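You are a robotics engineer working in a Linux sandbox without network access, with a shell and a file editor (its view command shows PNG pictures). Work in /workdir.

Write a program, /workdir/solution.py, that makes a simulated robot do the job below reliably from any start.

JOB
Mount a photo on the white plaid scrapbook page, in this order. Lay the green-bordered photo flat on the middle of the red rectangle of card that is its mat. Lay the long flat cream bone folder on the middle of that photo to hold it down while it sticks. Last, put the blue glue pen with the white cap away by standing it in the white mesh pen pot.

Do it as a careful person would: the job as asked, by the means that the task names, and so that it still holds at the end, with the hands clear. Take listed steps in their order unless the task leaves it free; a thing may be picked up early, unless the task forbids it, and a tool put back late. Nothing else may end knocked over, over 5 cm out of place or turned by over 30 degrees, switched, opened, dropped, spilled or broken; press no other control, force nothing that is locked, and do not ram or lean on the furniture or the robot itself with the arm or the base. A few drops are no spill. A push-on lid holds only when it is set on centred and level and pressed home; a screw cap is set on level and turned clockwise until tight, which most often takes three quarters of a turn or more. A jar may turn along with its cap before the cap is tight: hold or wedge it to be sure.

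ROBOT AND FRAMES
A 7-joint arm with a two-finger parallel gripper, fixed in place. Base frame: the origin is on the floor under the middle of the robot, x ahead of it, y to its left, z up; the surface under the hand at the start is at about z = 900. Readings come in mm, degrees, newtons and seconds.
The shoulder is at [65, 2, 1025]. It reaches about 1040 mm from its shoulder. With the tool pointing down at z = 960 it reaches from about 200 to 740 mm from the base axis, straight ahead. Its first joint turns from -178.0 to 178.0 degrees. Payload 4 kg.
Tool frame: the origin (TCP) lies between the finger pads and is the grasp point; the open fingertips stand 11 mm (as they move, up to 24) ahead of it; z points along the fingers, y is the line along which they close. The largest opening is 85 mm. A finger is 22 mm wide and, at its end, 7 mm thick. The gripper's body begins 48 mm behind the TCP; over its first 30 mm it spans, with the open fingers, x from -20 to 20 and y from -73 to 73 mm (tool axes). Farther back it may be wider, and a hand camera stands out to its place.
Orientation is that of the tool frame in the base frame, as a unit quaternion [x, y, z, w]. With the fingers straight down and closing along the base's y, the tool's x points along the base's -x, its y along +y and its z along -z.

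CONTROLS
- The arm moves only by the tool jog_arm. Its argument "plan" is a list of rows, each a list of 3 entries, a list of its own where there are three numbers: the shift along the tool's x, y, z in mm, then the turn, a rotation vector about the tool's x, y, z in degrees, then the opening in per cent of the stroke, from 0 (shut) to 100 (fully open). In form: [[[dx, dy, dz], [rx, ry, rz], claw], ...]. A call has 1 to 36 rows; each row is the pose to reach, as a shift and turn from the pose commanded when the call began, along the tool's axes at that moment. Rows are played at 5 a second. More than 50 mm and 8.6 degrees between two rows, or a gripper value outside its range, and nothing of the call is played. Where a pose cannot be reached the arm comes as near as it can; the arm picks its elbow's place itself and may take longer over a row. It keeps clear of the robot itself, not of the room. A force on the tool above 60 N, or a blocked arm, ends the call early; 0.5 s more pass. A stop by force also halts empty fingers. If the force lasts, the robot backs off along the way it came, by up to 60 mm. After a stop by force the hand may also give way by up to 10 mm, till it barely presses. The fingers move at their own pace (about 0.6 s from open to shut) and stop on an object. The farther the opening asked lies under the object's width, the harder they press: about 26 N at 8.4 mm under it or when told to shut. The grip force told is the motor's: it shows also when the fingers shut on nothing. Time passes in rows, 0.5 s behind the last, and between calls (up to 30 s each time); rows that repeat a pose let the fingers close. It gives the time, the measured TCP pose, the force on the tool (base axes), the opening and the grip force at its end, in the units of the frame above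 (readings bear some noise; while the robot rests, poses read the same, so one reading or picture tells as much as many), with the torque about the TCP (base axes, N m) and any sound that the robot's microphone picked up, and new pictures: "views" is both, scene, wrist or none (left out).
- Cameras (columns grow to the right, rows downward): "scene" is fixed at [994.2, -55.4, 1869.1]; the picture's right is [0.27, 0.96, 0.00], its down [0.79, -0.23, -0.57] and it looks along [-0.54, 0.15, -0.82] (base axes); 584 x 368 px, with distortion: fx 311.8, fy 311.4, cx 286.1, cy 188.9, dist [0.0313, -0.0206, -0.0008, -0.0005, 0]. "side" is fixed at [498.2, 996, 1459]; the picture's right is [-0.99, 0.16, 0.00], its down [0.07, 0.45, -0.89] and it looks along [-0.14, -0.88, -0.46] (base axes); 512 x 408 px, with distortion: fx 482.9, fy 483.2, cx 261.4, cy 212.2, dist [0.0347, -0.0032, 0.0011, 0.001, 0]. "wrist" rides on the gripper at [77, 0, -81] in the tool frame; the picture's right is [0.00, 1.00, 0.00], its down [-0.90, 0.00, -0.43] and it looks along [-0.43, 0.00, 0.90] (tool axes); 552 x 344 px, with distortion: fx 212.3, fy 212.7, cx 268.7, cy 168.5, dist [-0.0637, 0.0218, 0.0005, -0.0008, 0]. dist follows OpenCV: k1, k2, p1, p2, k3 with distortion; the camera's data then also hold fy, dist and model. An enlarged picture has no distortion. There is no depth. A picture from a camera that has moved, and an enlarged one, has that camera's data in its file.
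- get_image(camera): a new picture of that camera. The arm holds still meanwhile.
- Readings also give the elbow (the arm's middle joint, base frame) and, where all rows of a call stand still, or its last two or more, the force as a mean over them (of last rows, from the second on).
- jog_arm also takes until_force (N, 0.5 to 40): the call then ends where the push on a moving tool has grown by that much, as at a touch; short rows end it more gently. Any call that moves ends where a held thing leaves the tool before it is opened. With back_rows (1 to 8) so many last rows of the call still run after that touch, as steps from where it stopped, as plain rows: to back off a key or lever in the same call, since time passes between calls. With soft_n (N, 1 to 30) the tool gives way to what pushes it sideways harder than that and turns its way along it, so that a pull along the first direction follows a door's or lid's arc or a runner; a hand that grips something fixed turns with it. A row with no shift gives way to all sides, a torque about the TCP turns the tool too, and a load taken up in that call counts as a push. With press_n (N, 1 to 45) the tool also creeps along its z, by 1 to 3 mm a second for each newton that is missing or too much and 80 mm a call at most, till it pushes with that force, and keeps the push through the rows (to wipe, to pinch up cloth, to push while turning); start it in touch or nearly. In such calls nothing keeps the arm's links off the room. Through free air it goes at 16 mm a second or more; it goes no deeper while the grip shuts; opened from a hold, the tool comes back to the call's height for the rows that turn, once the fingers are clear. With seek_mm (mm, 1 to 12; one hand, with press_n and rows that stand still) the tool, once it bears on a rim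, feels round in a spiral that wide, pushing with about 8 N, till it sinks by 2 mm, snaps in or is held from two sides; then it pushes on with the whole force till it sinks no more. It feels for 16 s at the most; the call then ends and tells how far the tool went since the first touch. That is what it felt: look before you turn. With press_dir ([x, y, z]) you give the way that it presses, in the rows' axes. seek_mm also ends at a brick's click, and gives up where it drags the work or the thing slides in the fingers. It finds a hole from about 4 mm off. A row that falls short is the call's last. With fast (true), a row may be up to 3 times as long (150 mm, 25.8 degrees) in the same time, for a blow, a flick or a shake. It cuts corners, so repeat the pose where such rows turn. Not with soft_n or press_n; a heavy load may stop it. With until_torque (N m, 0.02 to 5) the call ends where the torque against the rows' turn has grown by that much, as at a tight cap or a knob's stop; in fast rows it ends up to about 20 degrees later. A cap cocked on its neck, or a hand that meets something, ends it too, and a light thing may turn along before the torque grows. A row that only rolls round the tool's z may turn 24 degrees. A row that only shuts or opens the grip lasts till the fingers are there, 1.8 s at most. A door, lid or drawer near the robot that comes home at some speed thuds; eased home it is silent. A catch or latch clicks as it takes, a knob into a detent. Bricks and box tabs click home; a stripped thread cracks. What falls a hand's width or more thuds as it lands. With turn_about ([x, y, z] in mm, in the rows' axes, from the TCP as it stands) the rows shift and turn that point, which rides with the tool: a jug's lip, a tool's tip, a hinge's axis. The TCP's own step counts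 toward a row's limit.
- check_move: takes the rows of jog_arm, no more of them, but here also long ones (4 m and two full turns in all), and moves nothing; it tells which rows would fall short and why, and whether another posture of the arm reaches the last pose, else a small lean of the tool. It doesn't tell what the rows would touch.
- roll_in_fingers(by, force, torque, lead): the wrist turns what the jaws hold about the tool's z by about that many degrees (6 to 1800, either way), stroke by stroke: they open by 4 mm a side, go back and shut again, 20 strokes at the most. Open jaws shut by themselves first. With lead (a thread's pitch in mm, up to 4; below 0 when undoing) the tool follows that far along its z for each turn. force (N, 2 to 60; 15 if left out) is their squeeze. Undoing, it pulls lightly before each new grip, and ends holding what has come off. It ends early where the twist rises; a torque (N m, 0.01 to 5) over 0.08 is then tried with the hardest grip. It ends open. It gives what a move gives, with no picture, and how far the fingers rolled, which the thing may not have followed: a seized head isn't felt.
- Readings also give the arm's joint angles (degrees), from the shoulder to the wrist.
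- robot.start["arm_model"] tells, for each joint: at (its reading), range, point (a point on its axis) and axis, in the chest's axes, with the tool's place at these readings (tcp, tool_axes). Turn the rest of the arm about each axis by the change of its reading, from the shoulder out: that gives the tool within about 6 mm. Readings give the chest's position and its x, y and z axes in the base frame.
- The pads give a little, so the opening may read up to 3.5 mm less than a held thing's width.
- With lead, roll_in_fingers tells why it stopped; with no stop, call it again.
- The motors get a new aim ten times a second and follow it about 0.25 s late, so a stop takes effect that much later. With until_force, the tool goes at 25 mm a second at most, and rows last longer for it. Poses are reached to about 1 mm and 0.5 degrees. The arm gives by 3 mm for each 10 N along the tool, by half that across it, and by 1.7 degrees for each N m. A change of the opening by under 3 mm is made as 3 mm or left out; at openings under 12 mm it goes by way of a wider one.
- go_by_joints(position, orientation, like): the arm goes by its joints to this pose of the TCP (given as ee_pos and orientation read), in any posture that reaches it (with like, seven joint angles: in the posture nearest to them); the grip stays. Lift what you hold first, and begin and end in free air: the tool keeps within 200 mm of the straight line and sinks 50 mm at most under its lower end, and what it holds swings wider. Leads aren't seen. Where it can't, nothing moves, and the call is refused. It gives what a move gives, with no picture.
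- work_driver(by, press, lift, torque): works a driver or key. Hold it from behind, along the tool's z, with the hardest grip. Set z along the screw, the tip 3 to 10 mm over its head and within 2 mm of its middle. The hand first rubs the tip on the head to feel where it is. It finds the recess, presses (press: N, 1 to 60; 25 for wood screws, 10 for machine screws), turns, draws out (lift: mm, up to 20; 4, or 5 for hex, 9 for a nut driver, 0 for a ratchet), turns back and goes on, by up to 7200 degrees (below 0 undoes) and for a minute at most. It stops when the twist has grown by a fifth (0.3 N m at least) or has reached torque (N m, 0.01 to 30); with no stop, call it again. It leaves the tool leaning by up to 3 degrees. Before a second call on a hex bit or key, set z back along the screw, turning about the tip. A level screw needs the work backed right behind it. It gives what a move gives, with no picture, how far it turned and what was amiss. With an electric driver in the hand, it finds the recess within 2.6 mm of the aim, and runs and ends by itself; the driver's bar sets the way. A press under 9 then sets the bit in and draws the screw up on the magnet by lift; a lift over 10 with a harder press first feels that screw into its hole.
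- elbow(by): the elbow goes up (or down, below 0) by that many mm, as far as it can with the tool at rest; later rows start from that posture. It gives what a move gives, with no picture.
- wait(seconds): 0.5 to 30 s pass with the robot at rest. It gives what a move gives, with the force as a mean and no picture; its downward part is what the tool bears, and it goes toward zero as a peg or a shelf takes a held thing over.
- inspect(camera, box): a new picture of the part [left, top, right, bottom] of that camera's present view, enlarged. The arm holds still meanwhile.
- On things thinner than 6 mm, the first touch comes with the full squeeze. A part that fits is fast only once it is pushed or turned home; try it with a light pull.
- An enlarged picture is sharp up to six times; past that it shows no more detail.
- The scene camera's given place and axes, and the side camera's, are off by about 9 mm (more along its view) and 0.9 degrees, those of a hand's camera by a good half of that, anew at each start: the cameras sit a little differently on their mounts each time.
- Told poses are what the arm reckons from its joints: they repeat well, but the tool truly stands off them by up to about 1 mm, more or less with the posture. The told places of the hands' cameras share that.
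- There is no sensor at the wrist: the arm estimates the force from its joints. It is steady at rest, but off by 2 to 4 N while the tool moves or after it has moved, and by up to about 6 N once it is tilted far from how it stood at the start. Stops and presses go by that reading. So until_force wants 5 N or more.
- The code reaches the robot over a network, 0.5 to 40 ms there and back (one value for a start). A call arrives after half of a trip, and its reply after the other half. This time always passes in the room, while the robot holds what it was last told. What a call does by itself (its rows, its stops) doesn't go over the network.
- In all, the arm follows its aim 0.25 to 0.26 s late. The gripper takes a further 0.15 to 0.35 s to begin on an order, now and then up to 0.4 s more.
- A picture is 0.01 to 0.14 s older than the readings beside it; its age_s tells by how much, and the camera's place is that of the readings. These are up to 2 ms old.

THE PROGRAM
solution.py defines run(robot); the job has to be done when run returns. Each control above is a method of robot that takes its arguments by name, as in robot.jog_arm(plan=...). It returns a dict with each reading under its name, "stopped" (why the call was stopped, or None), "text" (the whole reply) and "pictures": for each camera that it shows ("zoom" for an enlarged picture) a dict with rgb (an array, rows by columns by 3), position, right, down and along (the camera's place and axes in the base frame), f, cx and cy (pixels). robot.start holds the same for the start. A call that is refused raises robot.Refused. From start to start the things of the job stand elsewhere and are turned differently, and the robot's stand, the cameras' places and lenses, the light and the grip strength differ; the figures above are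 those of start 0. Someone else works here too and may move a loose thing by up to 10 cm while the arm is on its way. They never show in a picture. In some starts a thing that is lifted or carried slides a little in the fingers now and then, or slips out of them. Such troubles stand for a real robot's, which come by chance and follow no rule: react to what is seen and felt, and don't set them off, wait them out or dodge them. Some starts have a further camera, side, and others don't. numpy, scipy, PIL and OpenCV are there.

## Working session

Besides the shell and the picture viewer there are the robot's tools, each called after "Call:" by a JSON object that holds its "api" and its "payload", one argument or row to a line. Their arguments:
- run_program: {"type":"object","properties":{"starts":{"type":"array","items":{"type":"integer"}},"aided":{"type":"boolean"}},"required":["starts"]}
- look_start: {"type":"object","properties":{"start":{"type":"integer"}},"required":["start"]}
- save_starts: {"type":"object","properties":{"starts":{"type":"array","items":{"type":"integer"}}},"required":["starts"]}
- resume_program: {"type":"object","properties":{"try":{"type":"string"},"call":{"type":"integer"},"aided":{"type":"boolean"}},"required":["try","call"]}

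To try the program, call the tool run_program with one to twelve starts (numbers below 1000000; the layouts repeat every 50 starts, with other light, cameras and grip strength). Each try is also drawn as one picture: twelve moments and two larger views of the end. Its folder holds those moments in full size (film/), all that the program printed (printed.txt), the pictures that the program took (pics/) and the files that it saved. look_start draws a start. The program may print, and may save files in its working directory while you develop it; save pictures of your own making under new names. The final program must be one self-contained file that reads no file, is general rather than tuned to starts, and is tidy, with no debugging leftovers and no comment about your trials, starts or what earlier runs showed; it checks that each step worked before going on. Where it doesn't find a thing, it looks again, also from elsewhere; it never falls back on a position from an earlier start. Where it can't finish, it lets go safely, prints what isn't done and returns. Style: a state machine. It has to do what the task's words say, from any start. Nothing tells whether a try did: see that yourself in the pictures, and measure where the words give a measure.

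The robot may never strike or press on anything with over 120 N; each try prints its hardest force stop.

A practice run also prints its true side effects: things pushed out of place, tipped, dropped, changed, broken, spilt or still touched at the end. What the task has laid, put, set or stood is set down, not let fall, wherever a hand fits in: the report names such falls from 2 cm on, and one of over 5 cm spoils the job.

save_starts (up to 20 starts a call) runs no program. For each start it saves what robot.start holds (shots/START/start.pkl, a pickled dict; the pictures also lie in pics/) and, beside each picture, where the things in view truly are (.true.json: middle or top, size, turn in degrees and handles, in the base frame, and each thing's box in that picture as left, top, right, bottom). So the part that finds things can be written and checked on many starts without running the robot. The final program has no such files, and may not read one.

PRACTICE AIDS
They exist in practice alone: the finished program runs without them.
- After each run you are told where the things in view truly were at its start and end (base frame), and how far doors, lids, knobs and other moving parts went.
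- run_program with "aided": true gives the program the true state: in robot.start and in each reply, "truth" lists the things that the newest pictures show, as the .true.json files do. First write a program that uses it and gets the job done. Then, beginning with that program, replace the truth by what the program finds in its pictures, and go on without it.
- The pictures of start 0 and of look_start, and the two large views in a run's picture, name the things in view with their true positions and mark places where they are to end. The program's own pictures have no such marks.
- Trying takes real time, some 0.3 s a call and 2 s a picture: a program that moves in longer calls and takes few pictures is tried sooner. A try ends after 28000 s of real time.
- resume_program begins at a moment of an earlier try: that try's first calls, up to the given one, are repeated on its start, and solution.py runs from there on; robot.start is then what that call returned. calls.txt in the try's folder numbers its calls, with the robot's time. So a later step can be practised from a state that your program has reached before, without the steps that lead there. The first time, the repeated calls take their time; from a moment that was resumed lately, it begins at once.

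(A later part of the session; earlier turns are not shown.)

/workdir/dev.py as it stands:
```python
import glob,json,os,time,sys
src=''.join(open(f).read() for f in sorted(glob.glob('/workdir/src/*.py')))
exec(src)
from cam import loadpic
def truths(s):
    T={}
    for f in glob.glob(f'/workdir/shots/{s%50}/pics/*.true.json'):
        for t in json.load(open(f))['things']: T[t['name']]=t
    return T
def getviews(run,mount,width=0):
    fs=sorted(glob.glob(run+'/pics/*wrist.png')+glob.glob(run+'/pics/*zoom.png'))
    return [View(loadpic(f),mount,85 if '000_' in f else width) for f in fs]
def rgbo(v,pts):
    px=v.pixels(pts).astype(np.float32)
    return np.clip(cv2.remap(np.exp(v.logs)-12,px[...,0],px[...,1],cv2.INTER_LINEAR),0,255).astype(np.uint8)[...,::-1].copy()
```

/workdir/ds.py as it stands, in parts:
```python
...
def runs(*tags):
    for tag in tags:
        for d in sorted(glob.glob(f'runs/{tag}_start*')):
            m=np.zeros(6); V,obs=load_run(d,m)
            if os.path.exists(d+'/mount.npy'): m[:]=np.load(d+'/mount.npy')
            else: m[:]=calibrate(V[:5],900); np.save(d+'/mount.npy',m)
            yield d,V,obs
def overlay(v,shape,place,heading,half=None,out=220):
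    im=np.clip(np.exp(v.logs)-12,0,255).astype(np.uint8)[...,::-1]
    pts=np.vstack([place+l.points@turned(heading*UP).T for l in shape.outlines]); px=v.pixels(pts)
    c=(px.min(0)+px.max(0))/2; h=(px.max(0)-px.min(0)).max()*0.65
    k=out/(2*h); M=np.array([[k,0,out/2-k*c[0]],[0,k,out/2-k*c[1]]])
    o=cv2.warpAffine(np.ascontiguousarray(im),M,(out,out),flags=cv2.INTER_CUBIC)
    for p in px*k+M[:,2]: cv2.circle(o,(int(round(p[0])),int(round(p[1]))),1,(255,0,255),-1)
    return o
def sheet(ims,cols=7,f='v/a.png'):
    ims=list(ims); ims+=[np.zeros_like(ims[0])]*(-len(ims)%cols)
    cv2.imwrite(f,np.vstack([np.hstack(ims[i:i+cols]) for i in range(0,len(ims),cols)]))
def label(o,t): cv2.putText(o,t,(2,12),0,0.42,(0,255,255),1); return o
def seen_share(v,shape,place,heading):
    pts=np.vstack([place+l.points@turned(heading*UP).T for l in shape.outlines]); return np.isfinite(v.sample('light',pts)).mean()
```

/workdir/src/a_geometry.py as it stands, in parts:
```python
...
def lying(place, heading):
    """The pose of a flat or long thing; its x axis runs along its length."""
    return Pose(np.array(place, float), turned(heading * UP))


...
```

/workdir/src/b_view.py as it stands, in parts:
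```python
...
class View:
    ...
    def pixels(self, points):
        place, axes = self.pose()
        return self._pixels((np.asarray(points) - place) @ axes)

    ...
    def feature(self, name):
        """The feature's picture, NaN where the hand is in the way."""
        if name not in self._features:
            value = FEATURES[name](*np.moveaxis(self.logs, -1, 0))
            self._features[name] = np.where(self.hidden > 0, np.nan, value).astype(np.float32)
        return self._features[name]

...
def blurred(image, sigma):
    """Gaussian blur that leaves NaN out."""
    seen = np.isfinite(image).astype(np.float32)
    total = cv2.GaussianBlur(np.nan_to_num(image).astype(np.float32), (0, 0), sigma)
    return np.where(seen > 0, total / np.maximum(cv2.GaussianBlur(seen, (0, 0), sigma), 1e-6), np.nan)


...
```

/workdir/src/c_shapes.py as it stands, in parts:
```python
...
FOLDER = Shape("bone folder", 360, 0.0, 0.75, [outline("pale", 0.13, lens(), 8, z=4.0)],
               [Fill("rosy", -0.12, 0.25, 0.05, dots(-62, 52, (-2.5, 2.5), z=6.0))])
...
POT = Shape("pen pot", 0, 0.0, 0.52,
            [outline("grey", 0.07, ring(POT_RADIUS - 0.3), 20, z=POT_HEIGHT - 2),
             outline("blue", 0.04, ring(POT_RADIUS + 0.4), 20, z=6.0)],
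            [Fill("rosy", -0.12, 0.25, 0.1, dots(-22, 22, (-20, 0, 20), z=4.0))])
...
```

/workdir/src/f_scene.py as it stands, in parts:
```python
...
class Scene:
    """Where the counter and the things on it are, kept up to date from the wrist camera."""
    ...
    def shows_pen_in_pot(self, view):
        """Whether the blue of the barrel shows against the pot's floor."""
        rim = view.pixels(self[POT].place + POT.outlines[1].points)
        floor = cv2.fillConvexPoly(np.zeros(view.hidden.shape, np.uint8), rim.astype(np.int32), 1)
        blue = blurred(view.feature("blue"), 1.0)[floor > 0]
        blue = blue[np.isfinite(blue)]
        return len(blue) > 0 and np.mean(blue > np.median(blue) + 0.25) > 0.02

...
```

Call:
{"api": "run_program", "payload": {
  "starts": [18,19,20,21,22,23,24,25],
  "aided": true
}}

```text
start 18: the program ran to its end; ended at 477 s after 227 calls; force stops 0; side effects: none; picture: runs/013_start18/film.png
truly, at the start (base frame, mm): green matted photo middle [320.0, 30.0, 900.0], its own corners [[271.0, 97.0, 900.0], [280.0, -43.0, 900.0], [369.0, -37.0, 900.0], [360.0, 103.0, 900.0]], 100% lying open; red matted photo middle [685.0, 45.0, 903.0], its own corners [[642.0, -26.0, 903.0], [767.0, 36.0, 903.0], [728.0, 116.0, 903.0], [602.0, 54.0, 903.0]], 100% lying open; bone folder middle [376.0, 193.0, 903.0], turned -100.0 degrees; glue pen middle [682.0, -247.0, 909.0], turned -84.0 degrees; pen pot middle [343.0, 390.0, 949.0], turned 23.0 degrees; journaling card middle [600.0, 410.0, 900.0], its own corners [[567.0, 463.0, 900.0], [558.0, 363.0, 900.0], [634.0, 357.0, 900.0], [642.0, 456.0, 900.0]], 100% lying open
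truly, at the end (base frame, mm): green matted photo middle [685.0, 45.0, 904.0], its own corners [[728.0, 116.0, 904.0], [603.0, 54.0, 904.0], [641.0, -26.0, 904.0], [767.0, 36.0, 904.0]], 100% lying open; red matted photo middle [685.0, 45.0, 903.0], its own corners [[642.0, -26.0, 903.0], [767.0, 36.0, 903.0], [728.0, 116.0, 903.0], [602.0, 54.0, 903.0]], 100% lying open; bone folder middle [685.0, 46.0, 907.0], turned 26.0 degrees; glue pen middle [342.0, 368.0, 965.0], turned 1.0 degrees; pen pot middle [343.0, 390.0, 949.0], turned 23.0 degrees; plaid scrapbook page middle [650.0, -50.0, 903.0], its own corners [[497.0, -202.0, 903.0], [802.0, -203.0, 903.0], [802.0, 102.0, 903.0], [498.0, 102.0, 903.0]], 100% lying open; bow loop middle [601.0, -84.0, 904.0]; bow loop middle [599.0, -102.0, 904.0]; round paper ornament middle [558.0, -90.0, 905.0], turned -1.0 degrees; bow loop middle [608.0, -126.0, 904.0]; cutting mat middle [723.0, -20.0, 901.0], turned 0.0 degrees; striped paper ornament middle [570.0, -132.0, 905.0], turned 1.0 degrees; hanging twine middle [701.0, -99.0, 904.0]; bow loop middle [608.0, -141.0, 904.0]; bow tail middle [575.0, -152.0, 904.0]; hanging twine middle [705.0, -134.0, 904.0]
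truly, parts that move: tape gun cover turns from 0 (shut) to 120 (open) degrees: -0 at the start, -0 to -0 on the way, -0 at the end; tape gun roller turns from 0 (shut) to 360 (open) degrees: 0 at the start, 0 to 0 on the way, 0 at the end; rubber roller turns from 0 (shut) to 360 (open) degrees: 0 at the start, 0 to 0 on the way, 0 at the end; embosser lever turns from 0 (shut) to 30 (open) degrees: -0 at the start, -0 to -0 on the way, -0 at the end; embossing die slides from 0 (shut) to 12 (open) mm: -0 at the start, -0 to -0 on the way, -0 at the end; heat tool switch slides from 0 (shut) to 8 (open) mm: 0 at the start, 0 to 0 on the way, 0 at the end; middle small drawer slides from 0 (shut) to 170 (open) mm: 0 at the start, 0 to 0 on the way, 0 at the end; top small drawer slides from 0 (shut) to 170 (open) mm: 0 at the start, 0 to 0 on the way, 0 at the end
FIND_PEN: the glue pen isn't to be seen
FIND_PEN: the glue pen isn't to be seen
FIND_PEN: the glue pen isn't to be seen
FIND_PEN: the glue pen isn't to be seen
FIND_PEN: the glue pen isn't to be seen
FIND_PEN: the glue pen isn't to be seen
Not done: the glue pen standing in the pot

start 19: the program ran to its end; ended at 432 s after 208 calls; force stops 0; side effects: none; picture: runs/013_start19/film.png
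truly, at the start (base frame, mm): green matted photo middle [320.0, 30.0, 900.0], its own corners [[271.0, 97.0, 900.0], [280.0, -43.0, 900.0], [369.0, -37.0, 900.0], [360.0, 103.0, 900.0]], 100% lying open; red matted photo middle [685.0, 45.0, 903.0], its own corners [[642.0, -26.0, 903.0], [767.0, 36.0, 903.0], [728.0, 116.0, 903.0], [602.0, 54.0, 903.0]], 100% lying open; bone folder middle [302.0, 162.0, 903.0], turned 29.0 degrees; glue pen middle [682.0, -247.0, 909.0], turned -84.0 degrees; pen pot middle [347.0, 422.0, 949.0], turned -75.0 degrees
truly, at the end (base frame, mm): green matted photo middle [685.0, 45.0, 904.0], its own corners [[728.0, 116.0, 904.0], [603.0, 54.0, 904.0], [642.0, -26.0, 904.0], [768.0, 36.0, 904.0]], 100% lying open; red matted photo middle [684.0, 45.0, 903.0], its own corners [[641.0, -26.0, 903.0], [767.0, 36.0, 903.0], [727.0, 116.0, 903.0], [602.0, 54.0, 903.0]], 100% lying open; bone folder middle [686.0, 44.0, 907.0], turned 26.0 degrees; glue pen middle [347.0, 400.0, 965.0], turned 0.0 degrees; pen pot middle [347.0, 422.0, 949.0], turned -75.0 degrees; embosser lever middle [832.0, 420.0, 1021.0], turned to -0.0 degrees (shut 0.0, open 30.0); embossing die middle [822.0, 420.0, 928.0], slid to -0.0 (shut 0.0, open 12.0); journaling card middle [600.0, 410.0, 900.0], its own corners [[567.0, 463.0, 900.0], [558.0, 363.0, 900.0], [634.0, 357.0, 900.0], [642.0, 456.0, 900.0]], 100% lying open; embossing press middle [853.0, 420.0, 931.0], turned -90.0 degrees; heat tool switch middle [845.0, 610.0, 951.0], slid to 0.0 (shut 0.0, open 8.0); clear tape roll middle [869.0, 64.0, 951.0], turned 3.0 degrees; heat tool middle [848.0, 610.0, 925.0], turned -90.0 degrees; brayer roller middle [551.0, 609.0, 910.0], turned -90.0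 degrees; tape dispenser middle [870.0, 57.0, 931.0], turned 3.0 degrees; tape strip middle [871.0, 26.0, 967.0], its own corners [[864.0, -16.0, 957.0], [883.0, -15.0, 957.0], [878.0, 69.0, 978.0], [859.0, 68.0, 978.0]], 100% lying open; pen cap middle [347.0, 391.0, 1012.0], turned 0.0 degrees
truly, parts that move: tape gun cover turns from 0 (shut) to 120 (open) degrees: -0 at the start, -0 to -0 on the way, -0 at the end; tape gun roller turns from 0 (shut) to 360 (open) degrees: 0 at the start, 0 to 0 on the way, 0 at the end; tape gun trigger slides from 0 (shut) to 6 (open) mm: -0 at the start, -0 to -0 on the way, -0 at the end; rubber roller turns from 0 (shut) to 360 (open) degrees: 0 at the start, 0 to 0 on the way, 0 at the end; top drawer slides from 0 (shut) to 475 (open) mm: 0 at the start, 0 to 0 on the way, 0 at the end; embosser lever turns from 0 (shut) to 30 (open) degrees: -0 at the start, -0 to -0 on the way, -0 at the end; left cupboard door turns from 0 (shut) to 108 (open) degrees: 0 at the start, 0 to 0 on the way, 0 at the end; embossing die slides from 0 (shut) to 12 (open) mm: -0 at the start, -0 to -0 on the way, -0 at the end
FIND_PEN: the glue pen isn't to be seen
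FIND_PEN: the glue pen isn't to be seen
FIND_PEN: the glue pen isn't to be seen
FIND_PEN: the glue pen isn't to be seen
FIND_PEN: the glue pen isn't to be seen
FIND_PEN: the glue pen isn't to be seen
Not done: the glue pen standing in the pot

start 20: the program ran to its end; ended at 154 s after 85 calls; force stops 0; side effects: none; picture: runs/013_start20/film.png
truly, at the start (base frame, mm): green matted photo middle [320.0, 80.0, 900.0], its own corners [[271.0, 147.0, 900.0], [280.0, 7.0, 900.0], [369.0, 13.0, 900.0], [360.0, 153.0, 900.0]], 100% lying open; red matted photo middle [685.0, 95.0, 903.0], its own corners [[642.0, 24.0, 903.0], [767.0, 86.0, 903.0], [728.0, 166.0, 903.0], [602.0, 104.0, 903.0]], 100% lying open; bone folder middle [254.0, 183.0, 903.0], turned -170.0 degrees; glue pen middle [682.0, -197.0, 909.0], turned -84.0 degrees; pen pot middle [293.0, 462.0, 949.0], turned -31.0 degrees
truly, at the end (base frame, mm): green matted photo middle [684.0, 96.0, 904.0], its own corners [[727.0, 166.0, 904.0], [601.0, 105.0, 904.0], [640.0, 25.0, 904.0], [766.0, 87.0, 904.0]], 100% lying open; red matted photo middle [685.0, 95.0, 903.0], its own corners [[642.0, 24.0, 903.0], [767.0, 86.0, 903.0], [728.0, 166.0, 903.0], [602.0, 104.0, 903.0]], 100% lying open; bone folder middle [300.0, 111.0, 903.0], turned -171.0 degrees; glue pen middle [682.0, -197.0, 909.0], turned -84.0 degrees; pen pot middle [293.0, 462.0, 949.0], turned -31.0 degrees; round paper ornament middle [558.0, -40.0, 905.0], turned 0.0 degrees; bow tail middle [534.0, -120.0, 906.0]; striped paper ornament middle [570.0, -82.0, 905.0], turned 1.0 degrees; paper bell middle [549.0, -123.0, 905.0], turned 0.0 degrees; bow loop middle [599.0, -52.0, 904.0];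 bow tail middle [575.0, -102.0, 904.0]; adhesive roll middle [311.0, -259.0, 910.0], turned 0.0 degrees; plaid scrapbook page middle [650.0, 0.0, 903.0], its own corners [[497.0, -152.0, 903.0], [802.0, -153.0, 903.0], [802.0, 152.0, 903.0], [498.0, 152.0, 903.0]], 100% lying open; bow loop middle [608.0, -91.0, 904.0]; bow loop middle [583.0, -138.0, 904.0]; bow tail middle [571.0, -155.0, 903.0]
truly, parts that move: tape gun cover turns from 0 (shut) to 120 (open) degrees: -0 at the start, -0 to -0 on the way, -0 at the end; tape gun roller turns from 0 (shut) to 360 (open) degrees: 0 at the start, 0 to 0 on the way, 0 at the end; tape gun trigger slides from 0 (shut) to 6 (open) mm: -0 at the start, -0 to -0 on the way, -0 at the end; rubber roller turns from 0 (shut) to 360 (open) degrees: 0 at the start, 0 to 0 on the way, 0 at the end; embosser lever turns from 0 (shut) to 30 (open) degrees: -0 at the start, -0 to -0 on the way, -0 at the end
PICK_FOLDER: the bone folder is no longer where it was
PICK_FOLDER: the bone folder is no longer where it was
PICK_FOLDER: the bone folder is no longer where it was
PICK_FOLDER: the bone folder is no longer where it was
Not done: the bone folder on the middle of the photo; the glue pen standing in the pot

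start 21: the program ran to its end; ended at 439 s after 209 calls; force stops 0; side effects: none; picture: runs/013_start21/film.png
truly, at the start (base frame, mm): green matted photo middle [370.0, 30.0, 900.0], its own corners [[321.0, 97.0, 900.0], [330.0, -43.0, 900.0], [419.0, -37.0, 900.0], [410.0, 103.0, 900.0]], 100% lying open; red matted photo middle [735.0, 45.0, 903.0], its own corners [[692.0, -26.0, 903.0], [817.0, 36.0, 903.0], [778.0, 116.0, 903.0], [652.0, 54.0, 903.0]], 100% lying open; bone folder middle [240.0, 268.0, 903.0], turned -90.0 degrees; glue pen middle [732.0, -247.0, 909.0], turned -84.0 degrees; pen pot middle [394.0, 224.0, 949.0], turned -110.0 degrees; tape gun cover middle [335.0, -338.0, 934.0], turned to -0.0 degrees (shut 0.0, open 120.0); adhesive roll middle [361.0, -309.0, 910.0], turned 0.0 degrees; tape gun middle [341.0, -372.0, 915.0], turned 0.0 degrees; bow tail middle [584.0, -170.0, 906.0]; tape gun roller middle [443.0, -391.0, 919.0], turned to 0.0 degrees (shut 0.0, open 360.0); paper bell middle [599.0, -173.0, 905.0], turned 0.0 degrees; tape gun trigger middle [280.0, -423.0, 917.0], slid to -0.0 (shut 0.0, open 6.0); round paper ornament middle [608.0, -90.0, 905.0], turned 0.0 degrees; striped paper ornament middle [620.0, -132.0, 905.0], turned 1.0 degrees; bow tail middle [625.0, -152.0, 904.0]; bow tail middle [621.0, -205.0, 903.0]
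truly, at the end (base frame, mm): green matted photo middle [735.0, 44.0, 904.0], its own corners [[778.0, 115.0, 904.0], [653.0, 54.0, 904.0], [692.0, -26.0, 904.0], [817.0, 35.0, 904.0]], 100% lying open; red matted photo middle [735.0, 45.0, 903.0], its own corners [[692.0, -26.0, 903.0], [817.0, 36.0, 903.0], [778.0, 116.0, 903.0], [652.0, 54.0, 903.0]], 100% lying open; bone folder middle [731.0, 45.0, 907.0], turned 27.0 degrees; glue pen middle [397.0, 202.0, 964.0], turned 13.0 degrees; pen pot middle [394.0, 224.0, 949.0], turned -110.0 degrees; embosser lever middle [882.0, 420.0, 1021.0], turned to -0.0 degrees (shut 0.0, open 30.0); embossing die middle [872.0, 420.0, 928.0], slid to -0.0 (shut 0.0, open 12.0); journaling card middle [650.0, 410.0, 900.0], its own corners [[617.0, 463.0, 900.0], [608.0, 363.0, 900.0], [684.0, 357.0, 900.0], [692.0, 456.0, 900.0]], 100% lying open; embossing press middle [903.0, 420.0, 931.0], turned -90.0 degrees; clear tape roll middle [919.0, 64.0, 951.0], turned 3.0 degrees; tape dispenser middle [920.0, 57.0, 931.0], turned 3.0 degrees; tape strip middle [921.0, 26.0, 967.0], its own corners [[914.0, -16.0, 957.0], [933.0, -15.0, 957.0], [928.0, 69.0, 978.0], [909.0, 68.0, 978.0]], 100% lying open; cutting mat middle [773.0, -20.0, 901.0], turned 0.0 degrees; pen cap middle [400.0, 192.0, 1011.0], turned 13.0 degrees; adhesive roll middle [1086.0, 154.0, 966.0], turned -90.0 degrees; heat tool switch middle [895.0, 610.0, 951.0], slid to 0.0 (shut 0.0, open 8.0)
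truly, parts that move: tape gun cover turns from 0 (shut) to 120 (open) degrees: -0 at the start, -0 to -0 on the way, -0 at the end; tape gun roller turns from 0 (shut) to 360 (open) degrees: 0 at the start, 0 to 0 on the way, 0 at the end; tape gun trigger slides from 0 (shut) to 6 (open) mm: -0 at the start, -0 to -0 on the way, -0 at the end; rubber roller turns from 0 (shut) to 360 (open) degrees: 0 at the start, 0 to 0 on the way, 0 at the end; top drawer slides from 0 (shut) to 475 (open) mm: 0 at the start, 0 to 0 on the way, 0 at the end; left cupboard door turns from 0 (shut) to 108 (open) degrees: 0 at the start, 0 to 0 on the way, 0 at the end; second drawer slides from 0 (shut) to 475 (open) mm: 0 at the start, 0 to 0 on the way, 0 at the end; embossing die slides from 0 (shut) to 12 (open) mm: -0 at the start, -0 to -0 on the way, -0 at the end
FIND_PEN: the glue pen isn't to be seen
FIND_PEN: the glue pen isn't to be seen
FIND_PEN: the glue pen isn't to be seen
FIND_PEN: the glue pen isn't to be seen
FIND_PEN: the glue pen isn't to be seen
FIND_PEN: the glue pen isn't to be seen
Not done: the glue pen standing in the pot

start 22: the program ran to its end; ended at 428 s after 208 calls; force stops 0; side effects: none; picture: runs/013_start22/film.png
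truly, at the start (base frame, mm): green matted photo middle [320.0, 30.0, 900.0], its own corners [[271.0, 97.0, 900.0], [280.0, -43.0, 900.0], [369.0, -37.0, 900.0], [360.0, 103.0, 900.0]], 100% lying open; red matted photo middle [685.0, 45.0, 903.0], its own corners [[642.0, -26.0, 903.0], [767.0, 36.0, 903.0], [728.0, 116.0, 903.0], [602.0, 54.0, 903.0]], 100% lying open; bone folder middle [253.0, 170.0, 903.0], turned -133.0 degrees; glue pen middle [682.0, -247.0, 909.0], turned -84.0 degrees; pen pot middle [358.0, 411.0, 949.0], turned -95.0 degrees; round paper ornament middle [558.0, -90.0, 905.0], turned 0.0 degrees; striped paper ornament middle [570.0, -131.0, 905.0], turned 1.0 degrees; bow loop middle [599.0, -102.0, 904.0]
truly, at the end (base frame, mm): green matted photo middle [685.0, 44.0, 904.0], its own corners [[728.0, 114.0, 904.0], [602.0, 53.0, 904.0], [642.0, -27.0, 904.0], [767.0, 34.0, 904.0]], 100% lying open; red matted photo middle [685.0, 45.0, 903.0], its own corners [[642.0, -26.0, 903.0], [767.0, 36.0, 903.0], [728.0, 116.0, 903.0], [602.0, 54.0, 903.0]], 100% lying open; bone folder middle [686.0, 44.0, 907.0], turned -154.0 degrees; glue pen middle [355.0, 388.0, 965.0], turned 0.0 degrees; pen pot middle [358.0, 411.0, 949.0], turned -95.0 degrees; plaid scrapbook page middle [650.0, -50.0, 903.0], its own corners [[497.0, -202.0, 903.0], [802.0, -203.0, 903.0], [803.0, 102.0, 903.0], [498.0, 103.0, 903.0]], 100% lying open; bow loop middle [601.0, -83.0, 904.0]; bow loop middle [599.0, -102.0, 904.0]; round paper ornament middle [558.0, -90.0, 905.0], turned 0.0 degrees; striped paper ornament middle [570.0, -132.0, 905.0], turned 1.0 degrees; hanging twine middle [701.0, -99.0, 904.0]; cutting mat middle [723.0, -20.0, 901.0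], turned 0.0 degrees; bow loop middle [608.0, -141.0, 904.0]; bow tail middle [575.0, -152.0, 904.0]; hanging twine middle [705.0, -134.0, 904.0]; bow loop middle [579.0, -169.0, 904.0]
truly, parts that move: tape gun cover turns from 0 (shut) to 120 (open) degrees: -0 at the start, -0 to -0 on the way, -0 at the end; tape gun roller turns from 0 (shut) to 360 (open) degrees: 0 at the start, 0 to 0 on the way, 0 at the end; rubber roller turns from 0 (shut) to 360 (open) degrees: 0 at the start, 0 to 0 on the way, 0 at the end; embosser lever turns from 0 (shut) to 30 (open) degrees: -0 at the start, -0 to -0 on the way, -0 at the end; embossing die slides from 0 (shut) to 12 (open) mm: -0 at the start, -0 to -0 on the way, -0 at the end; heat tool switch slides from 0 (shut) to 8 (open) mm: 0 at the start, 0 to 0 on the way, 0 at the end; middle small drawer slides from 0 (shut) to 170 (open) mm: 0 at the start, 0 to 0 on the way, 0 at the end
FIND_PEN: the glue pen isn't to be seen
FIND_PEN: the glue pen isn't to be seen
FIND_PEN: the glue pen isn't to be seen
FIND_PEN: the glue pen isn't to be seen
FIND_PEN: the glue pen isn't to be seen
FIND_PEN: the glue pen isn't to be seen
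Not done: the glue pen standing in the pot

start 23: the program ran to its end; ended at 426 s after 208 calls; force stops 0; side effects: none; picture: runs/013_start23/film.png
truly, at the start (base frame, mm): green matted photo middle [370.0, -20.0, 900.0], its own corners [[321.0, 47.0, 900.0], [330.0, -93.0, 900.0], [419.0, -87.0, 900.0], [410.0, 53.0, 900.0]], 100% lying open; red matted photo middle [735.0, -5.0, 903.0], its own corners [[692.0, -76.0, 903.0], [817.0, -14.0, 903.0], [778.0, 66.0, 903.0], [652.0, 4.0, 903.0]], 100% lying open; bone folder middle [400.0, 142.0, 903.0], turned 1.0 degrees; glue pen middle [732.0, -297.0, 909.0], turned -84.0 degrees; pen pot middle [259.0, 193.0, 949.0], turned -71.0 degrees
truly, at the end (base frame, mm): green matted photo middle [736.0, -5.0, 904.0], its own corners [[779.0, 66.0, 904.0], [653.0, 5.0, 904.0], [692.0, -75.0, 904.0], [818.0, -14.0, 904.0]], 100% lying open; red matted photo middle [735.0, -5.0, 903.0], its own corners [[692.0, -76.0, 903.0], [817.0, -14.0, 903.0], [778.0, 66.0, 903.0], [652.0, 4.0, 903.0]], 100% lying open; bone folder middle [736.0, -6.0, 907.0], turned 26.0 degrees; glue pen middle [258.0, 171.0, 965.0], turned 0.0 degrees; pen pot middle [259.0, 193.0, 949.0], turned -71.0 degrees; embosser lever middle [882.0, 370.0, 1021.0], turned to -0.0 degrees (shut 0.0, open 30.0); embossing die middle [872.0, 370.0, 928.0], slid to -0.0 (shut 0.0, open 12.0); journaling card middle [650.0, 360.0, 900.0], its own corners [[617.0, 413.0, 900.0], [608.0, 313.0, 900.0], [684.0, 307.0, 900.0], [692.0, 406.0, 900.0]], 100% lying open; embossing press middle [903.0, 370.0, 931.0], turned -90.0 degrees; clear tape roll middle [919.0, 14.0, 951.0], turned 3.0 degrees; tape dispenser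 middle [920.0, 7.0, 931.0], turned 3.0 degrees; tape strip middle [921.0, -24.0, 967.0], its own corners [[914.0, -66.0, 957.0], [933.0, -65.0, 957.0], [928.0, 19.0, 978.0], [909.0, 18.0, 978.0]], 100% lying open; cutting mat middle [773.0, -70.0, 901.0], turned 0.0 degrees; heat tool switch middle [895.0, 560.0, 951.0], slid to 0.0 (shut 0.0, open 8.0); adhesive roll middle [1086.0, 104.0, 966.0], turned -90.0 degrees; plaid scrapbook page middle [700.0, -100.0, 903.0], its own corners [[547.0, -252.0, 903.0], [852.0, -253.0, 903.0], [852.0, 52.0, 903.0], [548.0, 52.0, 903.0]], 100% lying open
truly, parts that move: tape gun cover turns from 0 (shut) to 120 (open) degrees: -0 at the start, -0 to -0 on the way, -0 at the end; rubber roller turns from 0 (shut) to 360 (open) degrees: 0 at the start, 0 to 0 on the way, 0 at the end; top drawer slides from 0 (shut) to 475 (open) mm: 0 at the start, 0 to 0 on the way, 0 at the end; left cupboard door turns from 0 (shut) to 108 (open) degrees: 0 at the start, 0 to 0 on the way, 0 at the end; second drawer slides from 0 (shut) to 475 (open) mm: 0 at the start, 0 to 0 on the way, 0 at the end; tape gun roller turns from 0 (shut) to 360 (open) degrees: 0 at the start, 0 to 0 on the way, 0 at the end; embosser lever turns from 0 (shut) to 30 (open) degrees: -0 at the start, -0 to -0 on the way, -0 at the end; embossing die slides from 0 (shut) to 12 (open) mm: -0 at the start, -0 to -0 on the way, -0 at the end
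FIND_PEN: the glue pen isn't to be seen
FIND_PEN: the glue pen isn't to be seen
FIND_PEN: the glue pen isn't to be seen
FIND_PEN: the glue pen isn't to be seen
FIND_PEN: the glue pen isn't to be seen
FIND_PEN: the glue pen isn't to be seen
Not done: the glue pen standing in the pot

start 24: the program ran to its end; ended at 438 s after 208 calls; force stops 0; side effects: none; picture: runs/013_start24/film.png
truly, at the start (base frame, mm): green matted photo middle [320.0, 80.0, 900.0], its own corners [[271.0, 147.0, 900.0], [280.0, 7.0, 900.0], [369.0, 13.0, 900.0], [360.0, 153.0, 900.0]], 100% lying open; red matted photo middle [685.0, 95.0, 903.0], its own corners [[642.0, 24.0, 903.0], [767.0, 86.0, 903.0], [728.0, 166.0, 903.0], [602.0, 104.0, 903.0]], 100% lying open; bone folder middle [263.0, 301.0, 903.0], turned -94.0 degrees; glue pen middle [682.0, -197.0, 909.0], turned -84.0 degrees; pen pot middle [332.0, 507.0, 949.0], turned -162.0 degrees
truly, at the end (base frame, mm): green matted photo middle [684.0, 94.0, 904.0], its own corners [[728.0, 165.0, 904.0], [602.0, 103.0, 904.0], [641.0, 23.0, 904.0], [767.0, 85.0, 904.0]], 100% lying open; red matted photo middle [685.0, 94.0, 903.0], its own corners [[642.0, 24.0, 903.0], [767.0, 86.0, 903.0], [728.0, 165.0, 903.0], [602.0, 103.0, 903.0]], 100% lying open; bone folder middle [684.0, 94.0, 907.0], turned 26.0 degrees; glue pen middle [330.0, 485.0, 965.0], turned 0.0 degrees; pen pot middle [332.0, 507.0, 949.0], turned -162.0 degrees; plaid scrapbook page middle [650.0, 0.0, 903.0], its own corners [[497.0, -153.0, 903.0], [802.0, -153.0, 903.0], [802.0, 152.0, 903.0], [498.0, 152.0, 903.0]], 100% lying open; bow loop middle [601.0, -34.0, 904.0]; bow loop middle [599.0, -52.0,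 904.0]; round paper ornament middle [558.0, -41.0, 905.0], turned 0.0 degrees; bow loop middle [608.0, -76.0, 904.0]; cutting mat middle [723.0, 30.0, 901.0], turned 0.0 degrees; hanging twine middle [701.0, -49.0, 904.0]; striped paper ornament middle [570.0, -82.0, 905.0], turned 1.0 degrees; bow loop middle [608.0, -92.0, 904.0]; hanging twine middle [705.0, -85.0, 904.0]; hanging twine middle [690.0, -128.0, 904.0]
truly, parts that move: tape gun cover turns from 0 (shut) to 120 (open) degrees: -0 at the start, -0 to -0 on the way, -0 at the end; rubber roller turns from 0 (shut) to 360 (open) degrees: 0 at the start, 0 to 0 on the way, 0 at the end; embosser lever turns from 0 (shut) to 30 (open) degrees: -0 at the start, -0 to -0 on the way, -0 at the end; tape gun roller turns from 0 (shut) to 360 (open) degrees: 0 at the start, 0 to 0 on the way, 0 at the end; embossing die slides from 0 (shut) to 12 (open) mm: -0 at the start, -0 to -0 on the way, -0 at the end; heat tool switch slides from 0 (shut) to 8 (open) mm: 0 at the start, 0 to 0 on the way, 0 at the end
FIND_PEN: the glue pen isn't to be seen
FIND_PEN: the glue pen isn't to be seen
FIND_PEN: the glue pen isn't to be seen
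FIND_PEN: the glue pen isn't to be seen
FIND_PEN: the glue pen isn't to be seen
FIND_PEN: the glue pen isn't to be seen
Not done: the glue pen standing in the pot

start 25: the program ran to its end; ended at 479 s after 240 calls; force stops 0; side effects: none; picture: runs/013_start25/film.png
truly, at the start (base frame, mm): green matted photo middle [320.0, 30.0, 900.0], its own corners [[271.0, 97.0, 900.0], [280.0, -43.0, 900.0], [369.0, -37.0, 900.0], [360.0, 103.0, 900.0]], 100% lying open; red matted photo middle [685.0, 45.0, 903.0], its own corners [[642.0, -26.0, 903.0], [767.0, 36.0, 903.0], [728.0, 116.0, 903.0], [602.0, 54.0, 903.0]], 100% lying open; bone folder middle [284.0, 278.0, 903.0], turned -19.0 degrees; glue pen middle [682.0, -247.0, 909.0], turned -84.0 degrees; pen pot middle [229.0, 416.0, 949.0], turned 42.0 degrees; paper bell middle [549.0, -173.0, 905.0], turned 0.0 degrees; round paper ornament middle [558.0, -90.0, 905.0], turned 0.0 degrees; adhesive roll middle [311.0, -309.0, 910.0], turned 0.0 degrees; tape gun cover middle [285.0, -338.0, 934.0], turned to -0.0 degrees (shut 0.0, open 120.0); striped paper ornament middle [570.0, -132.0, 905.0], turned 1.0 degrees; tape gun middle [291.0, -372.0, 915.0], turned 0.0 degrees; tape gun roller middle [393.0, -391.0, 919.0], turned to 0.0 degrees (shut 0.0, open 360.0); plaid scrapbook page middle [650.0, -50.0, 903.0], its own corners [[497.0, -202.0, 903.0], [802.0, -203.0, 903.0], [802.0, 102.0, 903.0], [498.0, 102.0, 903.0]], 100% lying open
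truly, at the end (base frame, mm): green matted photo middle [683.0, 45.0, 904.0], its own corners [[726.0, 116.0, 904.0], [600.0, 54.0, 904.0], [639.0, -26.0, 904.0], [765.0, 36.0, 904.0]], 100% lying open; red matted photo middle [685.0, 45.0, 903.0], its own corners [[642.0, -26.0, 903.0], [767.0, 36.0, 903.0], [727.0, 116.0, 903.0], [602.0, 54.0, 903.0]], 100% lying open; bone folder middle [683.0, 45.0, 907.0], turned 26.0 degrees; glue pen middle [231.0, 394.0, 965.0], turned 16.0 degrees; pen pot middle [229.0, 416.0, 949.0], turned 42.0 degrees; plaid scrapbook page middle [650.0, -50.0, 903.0], its own corners [[498.0, -202.0, 903.0], [802.0, -202.0, 903.0], [802.0, 103.0, 903.0], [497.0, 102.0, 903.0]], 100% lying open; bow loop middle [601.0, -83.0, 904.0]; bow loop middle [599.0, -102.0, 904.0]; cutting mat middle [723.0, -20.0, 901.0], turned 0.0 degrees; round paper ornament middle [558.0, -90.0, 905.0], turned 0.0 degrees; hanging twine middle [701.0, -99.0, 904.0]; striped paper ornament middle [570.0, -132.0, 905.0], turned 1.0 degrees; bow loop middle [610.0, -141.0, 904.0]; hanging twine middle [706.0, -134.0, 904.0]; hanging twine middle [690.0, -177.0, 904.0]; bow loop middle [583.0, -188.0, 904.0]
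truly, parts that move: tape gun cover turns from 0 (shut) to 120 (open) degrees: -0 at the start, -0 to -0 on the way, -0 at the end; tape gun roller turns from 0 (shut) to 360 (open) degrees: 0 at the start, 0 to 0 on the way, 0 at the end; tape gun trigger slides from 0 (shut) to 6 (open) mm: -0 at the start, -0 to -0 on the way, -0 at the end; rubber roller turns from 0 (shut) to 360 (open) degrees: 0 at the start, 0 to 0 on the way, 0 at the end; embosser lever turns from 0 (shut) to 30 (open) degrees: -0 at the start, -0 to -0 on the way, -0 at the end; embossing die slides from 0 (shut) to 12 (open) mm: -0 at the start, -0 to -0 on the way, -0 at the end; middle small drawer slides from 0 (shut) to 170 (open) mm: 0 at the start, 0 to 0 on the way, 0 at the end; bottom small drawer slides from 0 (shut) to 170 (open) mm: 19 at the start, 19 to 19 on the way, 19 at the end
LAY_FOLDER: stopped in row 24: the held thing left the tool; the commanded pose is now the measured one
LAY_FOLDER: stopped in row 3: the held thing left the tool; the commanded pose is now the measured one
FIND_PEN: the glue pen isn't to be seen
FIND_PEN: the glue pen isn't to be seen
FIND_PEN: the glue pen isn't to be seen
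FIND_PEN: the glue pen isn't to be seen
FIND_PEN: the glue pen isn't to be seen
FIND_PEN: the glue pen isn't to be seen
Not done: the glue pen standing in the pot
```

```bash
cd /workdir && cat > t10.py <<'E'
from ds import *
ims=[]
for d,V,obs in runs('013'):
    got=0
    for i,n,p,h in obs:
        if n=='pen pot' and V[i].state=='CHECK_PEN' and got<(3 if d.endswith(('18','19','23')) else 1):
            got+=1
            sc=Scene(None); sc[POT]=lying(p,0)
            ims.append(label(overlay(V[i],POT,p,0,out=200),'%s %s'%(d[14:],sc.shows_pen_in_pot(V[i]))))
sheet(ims[:12],6)
E
python t10.py; cut -c1-150 runs/013_start20/log.txt | awk '/PICK_FOLDER/{f=1} f' | grep -v get_image | head -50; grep INHAND runs/013*/log.txt; grep "truth moved bone" runs/013_start25/log.txt
```

```text
PICK_FOLDER
  #41 go_by t103 [258.5, 184.9, 1089.6] F [1.3, -0.3, -0.8] w 85.2 q [27, 1, -10, 98, -4, 89, 152]  
     find bone folder 1 [255.8, 183.4, 900.0] -170.2 s1.00 err 1.8 0.4 -0.2
     find pen pot 1 [295.8, 468.2, 900.0] 0.0 s0.86 err 2.8 6.2 0.0
  #43 jog_a2 t105 [258.7, 184.9, 1089.6] F [1.3, -0.3, -0.8] w 41.6 q [27, 1, -10, 98, -4, 89, 152]  
  #44 jog_a3 t106 [257.8, 184.3, 998.1] F [-0.1, 0.2, 0.5] w 41.6 q [27, 5, -10, 111, -4, 72, 152]  
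     confirm bone folder [254.9, 183.7, 900.0] -170.1 s0.98 err 0.9 0.7 -0.1
     find pen pot 1 [297.0, 472.2, 900.0] 0.0 s0.39 err 4.0 10.2 0.0
     truth moved bone folder [254.0, 183.0, 903.0] -> [300.0, 111.0, 903.0] -171.0 0
  #46 jog_a5 t108 [249.4, 182.4, 932.0] F [0.3, 0.5, -0.4] w 41.6 q [27, 10, -11, 120, -3, 58, 152]  
  #47 jog_a14 t110 [249.7, 182.7, 923.6] F [0.9, 0.2, 0.3] w 41.6 q [27, 10, -11, 121, -3, 56, 152] stopped in row 9: the force on the tool changed by
  #48 jog_a1 t111 [249.6, 182.9, 925.7] F [0.7, 0.1, -0.4] w 41.6 q [27, 10, -11, 121, -3, 57, 152]  
     confirm bone folder [261.1, 186.8, 900.0] -174.3 s0.30 err -38.9 75.8 -3.3
  EXC Setback('the bone folder is no longer where it was')
  #50 jog_a8 t113 [248.8, 182.7, 1090.9] F [0.1, 0.6, -0.8] w 41.6 q [26, 0, -12, 99, -4, 89, 152]  
PICK_FOLDER
  #51 jog_a2 t114 [249.0, 182.7, 1089.8] F [-0.1, 0.8, -0.7] w 84.8 q [26, 0, -12, 99, -4, 89, 152]  
  #52 go_by t116 [259.4, 184.1, 1089.7] F [-0.5, 0.8, -1.0] w 84.8 q [25, 1, -11, 97, -4, 89, 152]  
     find bone folder 1 [302.2, 110.7, 900.0] -170.6 s1.00 err 2.2 -0.3 0.4
     find pen pot 1 [295.7, 468.7, 900.0] 0.0 s0.83 err 2.7 6.7 0.0
PICK_FOLDER
  #54 go_by t125 [298.8, 110.3, 1089.5] F [0.8, 1.0, -0.5] w 84.8 q [26, -13, -1, 110, 3, 73, -19]  
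     find bone folder 1 [302.4, 111.5, 900.0] -170.8 s0.74 err 2.4 0.5 0.2
  #56 go_by t127 [257.0, 89.7, 1089.7] F [-0.4, 0.3, -0.7] w 84.8 q [23, -32, 0, 124, 0, 63, 0]  
     find bone folder 1 [302.3, 111.2, 900.0] -170.4 s1.00 err 2.3 0.2 0.6
PICK_FOLDER
  #58 go_by t129 [298.4, 111.0, 1090.0] F [-0.6, -0.5, -0.9] w 84.8 q [27, -13, 0, 110, 3, 73, -18]  
     find bone folder 1 [302.4, 111.5, 900.0] -170.5 s0.74 err 2.4 0.5 0.5
  #60 go_by t131 [256.5, 90.7, 1090.5] F [1.5, 0.1, -0.3] w 84.8 q [24, -32, 0, 124, 0, 63, 0]  
     find bone folder 1 [302.0, 111.2, 900.0] -170.4 s1.00 err 2.0 0.2 0.6
PICK_FOLDER
  #62 go_by t133 [298.8, 110.8, 1090.0] F [-0.1, 0.8, -0.3] w 84.8 q [27, -13, 0, 110, 3, 73, -19]  
     find bone folder 1 [302.3, 111.7, 900.0] -170.4 s0.79 err 2.3 0.7 0.6
     find pen pot 1 [304.2, 364.4, 900.0] 0.0 s0.36 err 11.2 -97.6 0.0
  #64 jog_a2 t135 [298.6, 110.7, 1089.7] F [0.0, 0.7, -0.4] w 42.4 q [27, -13, 0, 110, 3, 73, -18]  
  #65 jog_a3 t136 [298.3, 109.7, 997.9] F [0.4, 0.8, 0.2] w 42.4 q [26, -9, -1, 125, 3, 54, -19]  
     confirm bone folder [302.8, 111.3, 900.0] -170.5 s0.55 err 2.8 0.3 0.5
  EXC Setback('the bone folder is no longer where it was')
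  #67 jog_a4 t137 [297.8, 110.0, 1091.2] F [0.7, -0.3, -2.2] w 42.4 q [26, -14, -1, 110, 2, 73, -18]  
PICK_FOLDER
  #68 jog_a2 t139 [298.0, 110.1, 1090.2] F [0.5, -0.4, -1.9] w 85.2 q [26, -14, -1, 110, 2, 73, -18]  
  #69 go_by t140 [299.3, 110.8, 1090.2] F [0.0, -0.4, -1.8] w 85.2 q [26, -13, -1, 110, 2, 73, -18]  
     find bone folder 1 [302.1, 111.5, 900.0] -170.5 s0.74 err 2.1 0.5 0.5
  #71 go_by t142 [256.3, 90.7, 1090.3] F [0.9, 0.7, -1.1] w 85.2 q [24, -33, 0, 124, 0, 63, 0]  
     find bone folder 1 [302.0, 111.4, 900.0] -170.4 s1.00 err 2.0 0.4 0.6
PICK_FOLDER
  #73 go_by t144 [298.5, 111.2, 1090.1] F [-0.6, -0.4, -0.6] w 85.2 q [27, -13, 0, 110, 3, 73, -19]  
     find bone folder 1 [302.2, 111.4, 900.0] -170.5 s0.79 err 2.2 0.4 0.5
     find pen pot 1 [303.9, 364.1, 900.0] 0.0 s0.39 err 10.9 -97.9 0.0
  #75 jog_a2 t145 [298.3, 111.0, 1090.2] F [-0.4, -0.3, -0.6] w 42.4 q [27, -13, 0, 110, 3, 73, -19]  
     truth moved bone folder [284.0, 279.0, 903.0] -> [628.0, 124.0, 906.0] 19.0 1
     truth moved bone folder [626.0, 123.0, 906.0] -> [683.0, 45.0, 949.0] 25.0 1
     truth moved bone folder [683.0, 45.0, 949.0] -> [683.0, 45.0, 922.0] 26.0 1
     truth moved bone folder [683.0, 45.0, 922.0] -> [684.0, 45.0, 907.0] 26.0 1
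```

View /workdir/v/a.png

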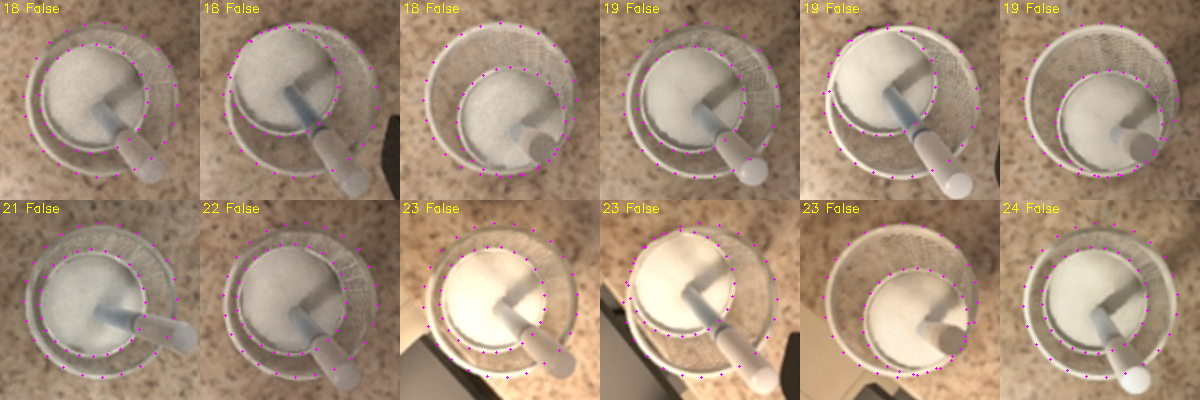

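```bash
cd /workdir && cat > t10.py <<'E'
from ds import *
np.set_printoptions(linewidth=200,precision=2,suppress=True)
def contrast(v,p):
    out=[]
    for pts in (p+POT.outlines[1].points, np.vstack([p+l.points for l in POT.outlines])):
        m=cv2.fillConvexPoly(np.zeros(v.hidden.shape,np.uint8),cv2.convexHull(v.pixels(pts).astype(np.int32)),1)
        b=blurred(v.feature('blue'),1.0)[m>0]; b=b[np.isfinite(b)]
        out+=[np.percentile(b,98.5)-np.median(b)]
    return np.array(out)
E=[];F={}
for d,V,obs in runs('012','013'):
    k=0
    for i,n,p,h in obs:
        if n!='pen pot' or seen_share(V[i],POT,p,0)<0.6: continue
        if V[i].state=='CHECK_PEN' and k<3 and not d.endswith(('12_start6','14')):
            F.setdefault(d[5:],[]).append(contrast(V[i],p).round(2).tolist()); k+=1
        elif V[i].state!='CHECK_PEN' and k==0: E.append(contrast(V[i],p))
print('empty',len(E),np.percentile(E,[50,90,100],axis=0))
for k,v in F.items(): print(k,v)
ims=[]
for d,V,obs in runs('013'):
    if d.endswith('20'):
        o=[x for x in obs if x[1]=='bone folder'][-1]
        for v in V[-8:-2]: ims.append(overlay(v,FOLDER,o[2],o[3],out=200))
sheet(ims,6)
E
python t10.py
```

```text
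empty 49 [[0.03 0.09]
 [0.09 0.13]
 [0.53 0.41]]
012_start11 [[0.3199999928474426, 0.28999999165534973], [0.38999998569488525, 0.28999999165534973], [0.7799999713897705, 0.7799999713897705]]
012_start13 [[0.30000001192092896, 0.28999999165534973], [0.17000000178813934, 0.20999999344348907], [0.30000001192092896, 0.25999999046325684]]
012_start16 [[0.30000001192092896, 0.27000001072883606], [0.09000000357627869, 0.10000000149011612], [0.4699999988079071, 0.4300000071525574]]
012_start17 [[0.3400000035762787, 0.3400000035762787]]
012_start8 [[0.3400000035762787, 0.3799999952316284]]
012_start9 [[0.3100000023841858, 0.3499999940395355]]
013_start18 [[0.10999999940395355, 0.14000000059604645], [0.20000000298023224, 0.20999999344348907], [0.05999999865889549, 0.07000000029802322]]
013_start19 [[0.10999999940395355, 0.14000000059604645], [0.20999999344348907, 0.20000000298023224], [0.05999999865889549, 0.05999999865889549]]
013_start21 [[0.14000000059604645, 0.1599999964237213], [0.23999999463558197, 0.25], [0.10000000149011612, 0.10000000149011612]]
013_start22 [[0.11999999731779099, 0.14000000059604645], [0.20999999344348907, 0.20999999344348907], [0.07000000029802322, 0.07000000029802322]]
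013_start23 [[0.1599999964237213, 0.25], [0.11999999731779099, 0.1899999976158142], [0.09000000357627869, 0.15000000596046448]]
013_start24 [[0.09000000357627869, 0.11999999731779099], [0.15000000596046448, 0.15000000596046448], [0.07000000029802322, 0.10999999940395355]]
013_start25 [[0.10000000149011612, 0.14000000059604645], [0.15000000596046448, 0.15000000596046448], [0.05999999865889549, 0.09000000357627869]]
```

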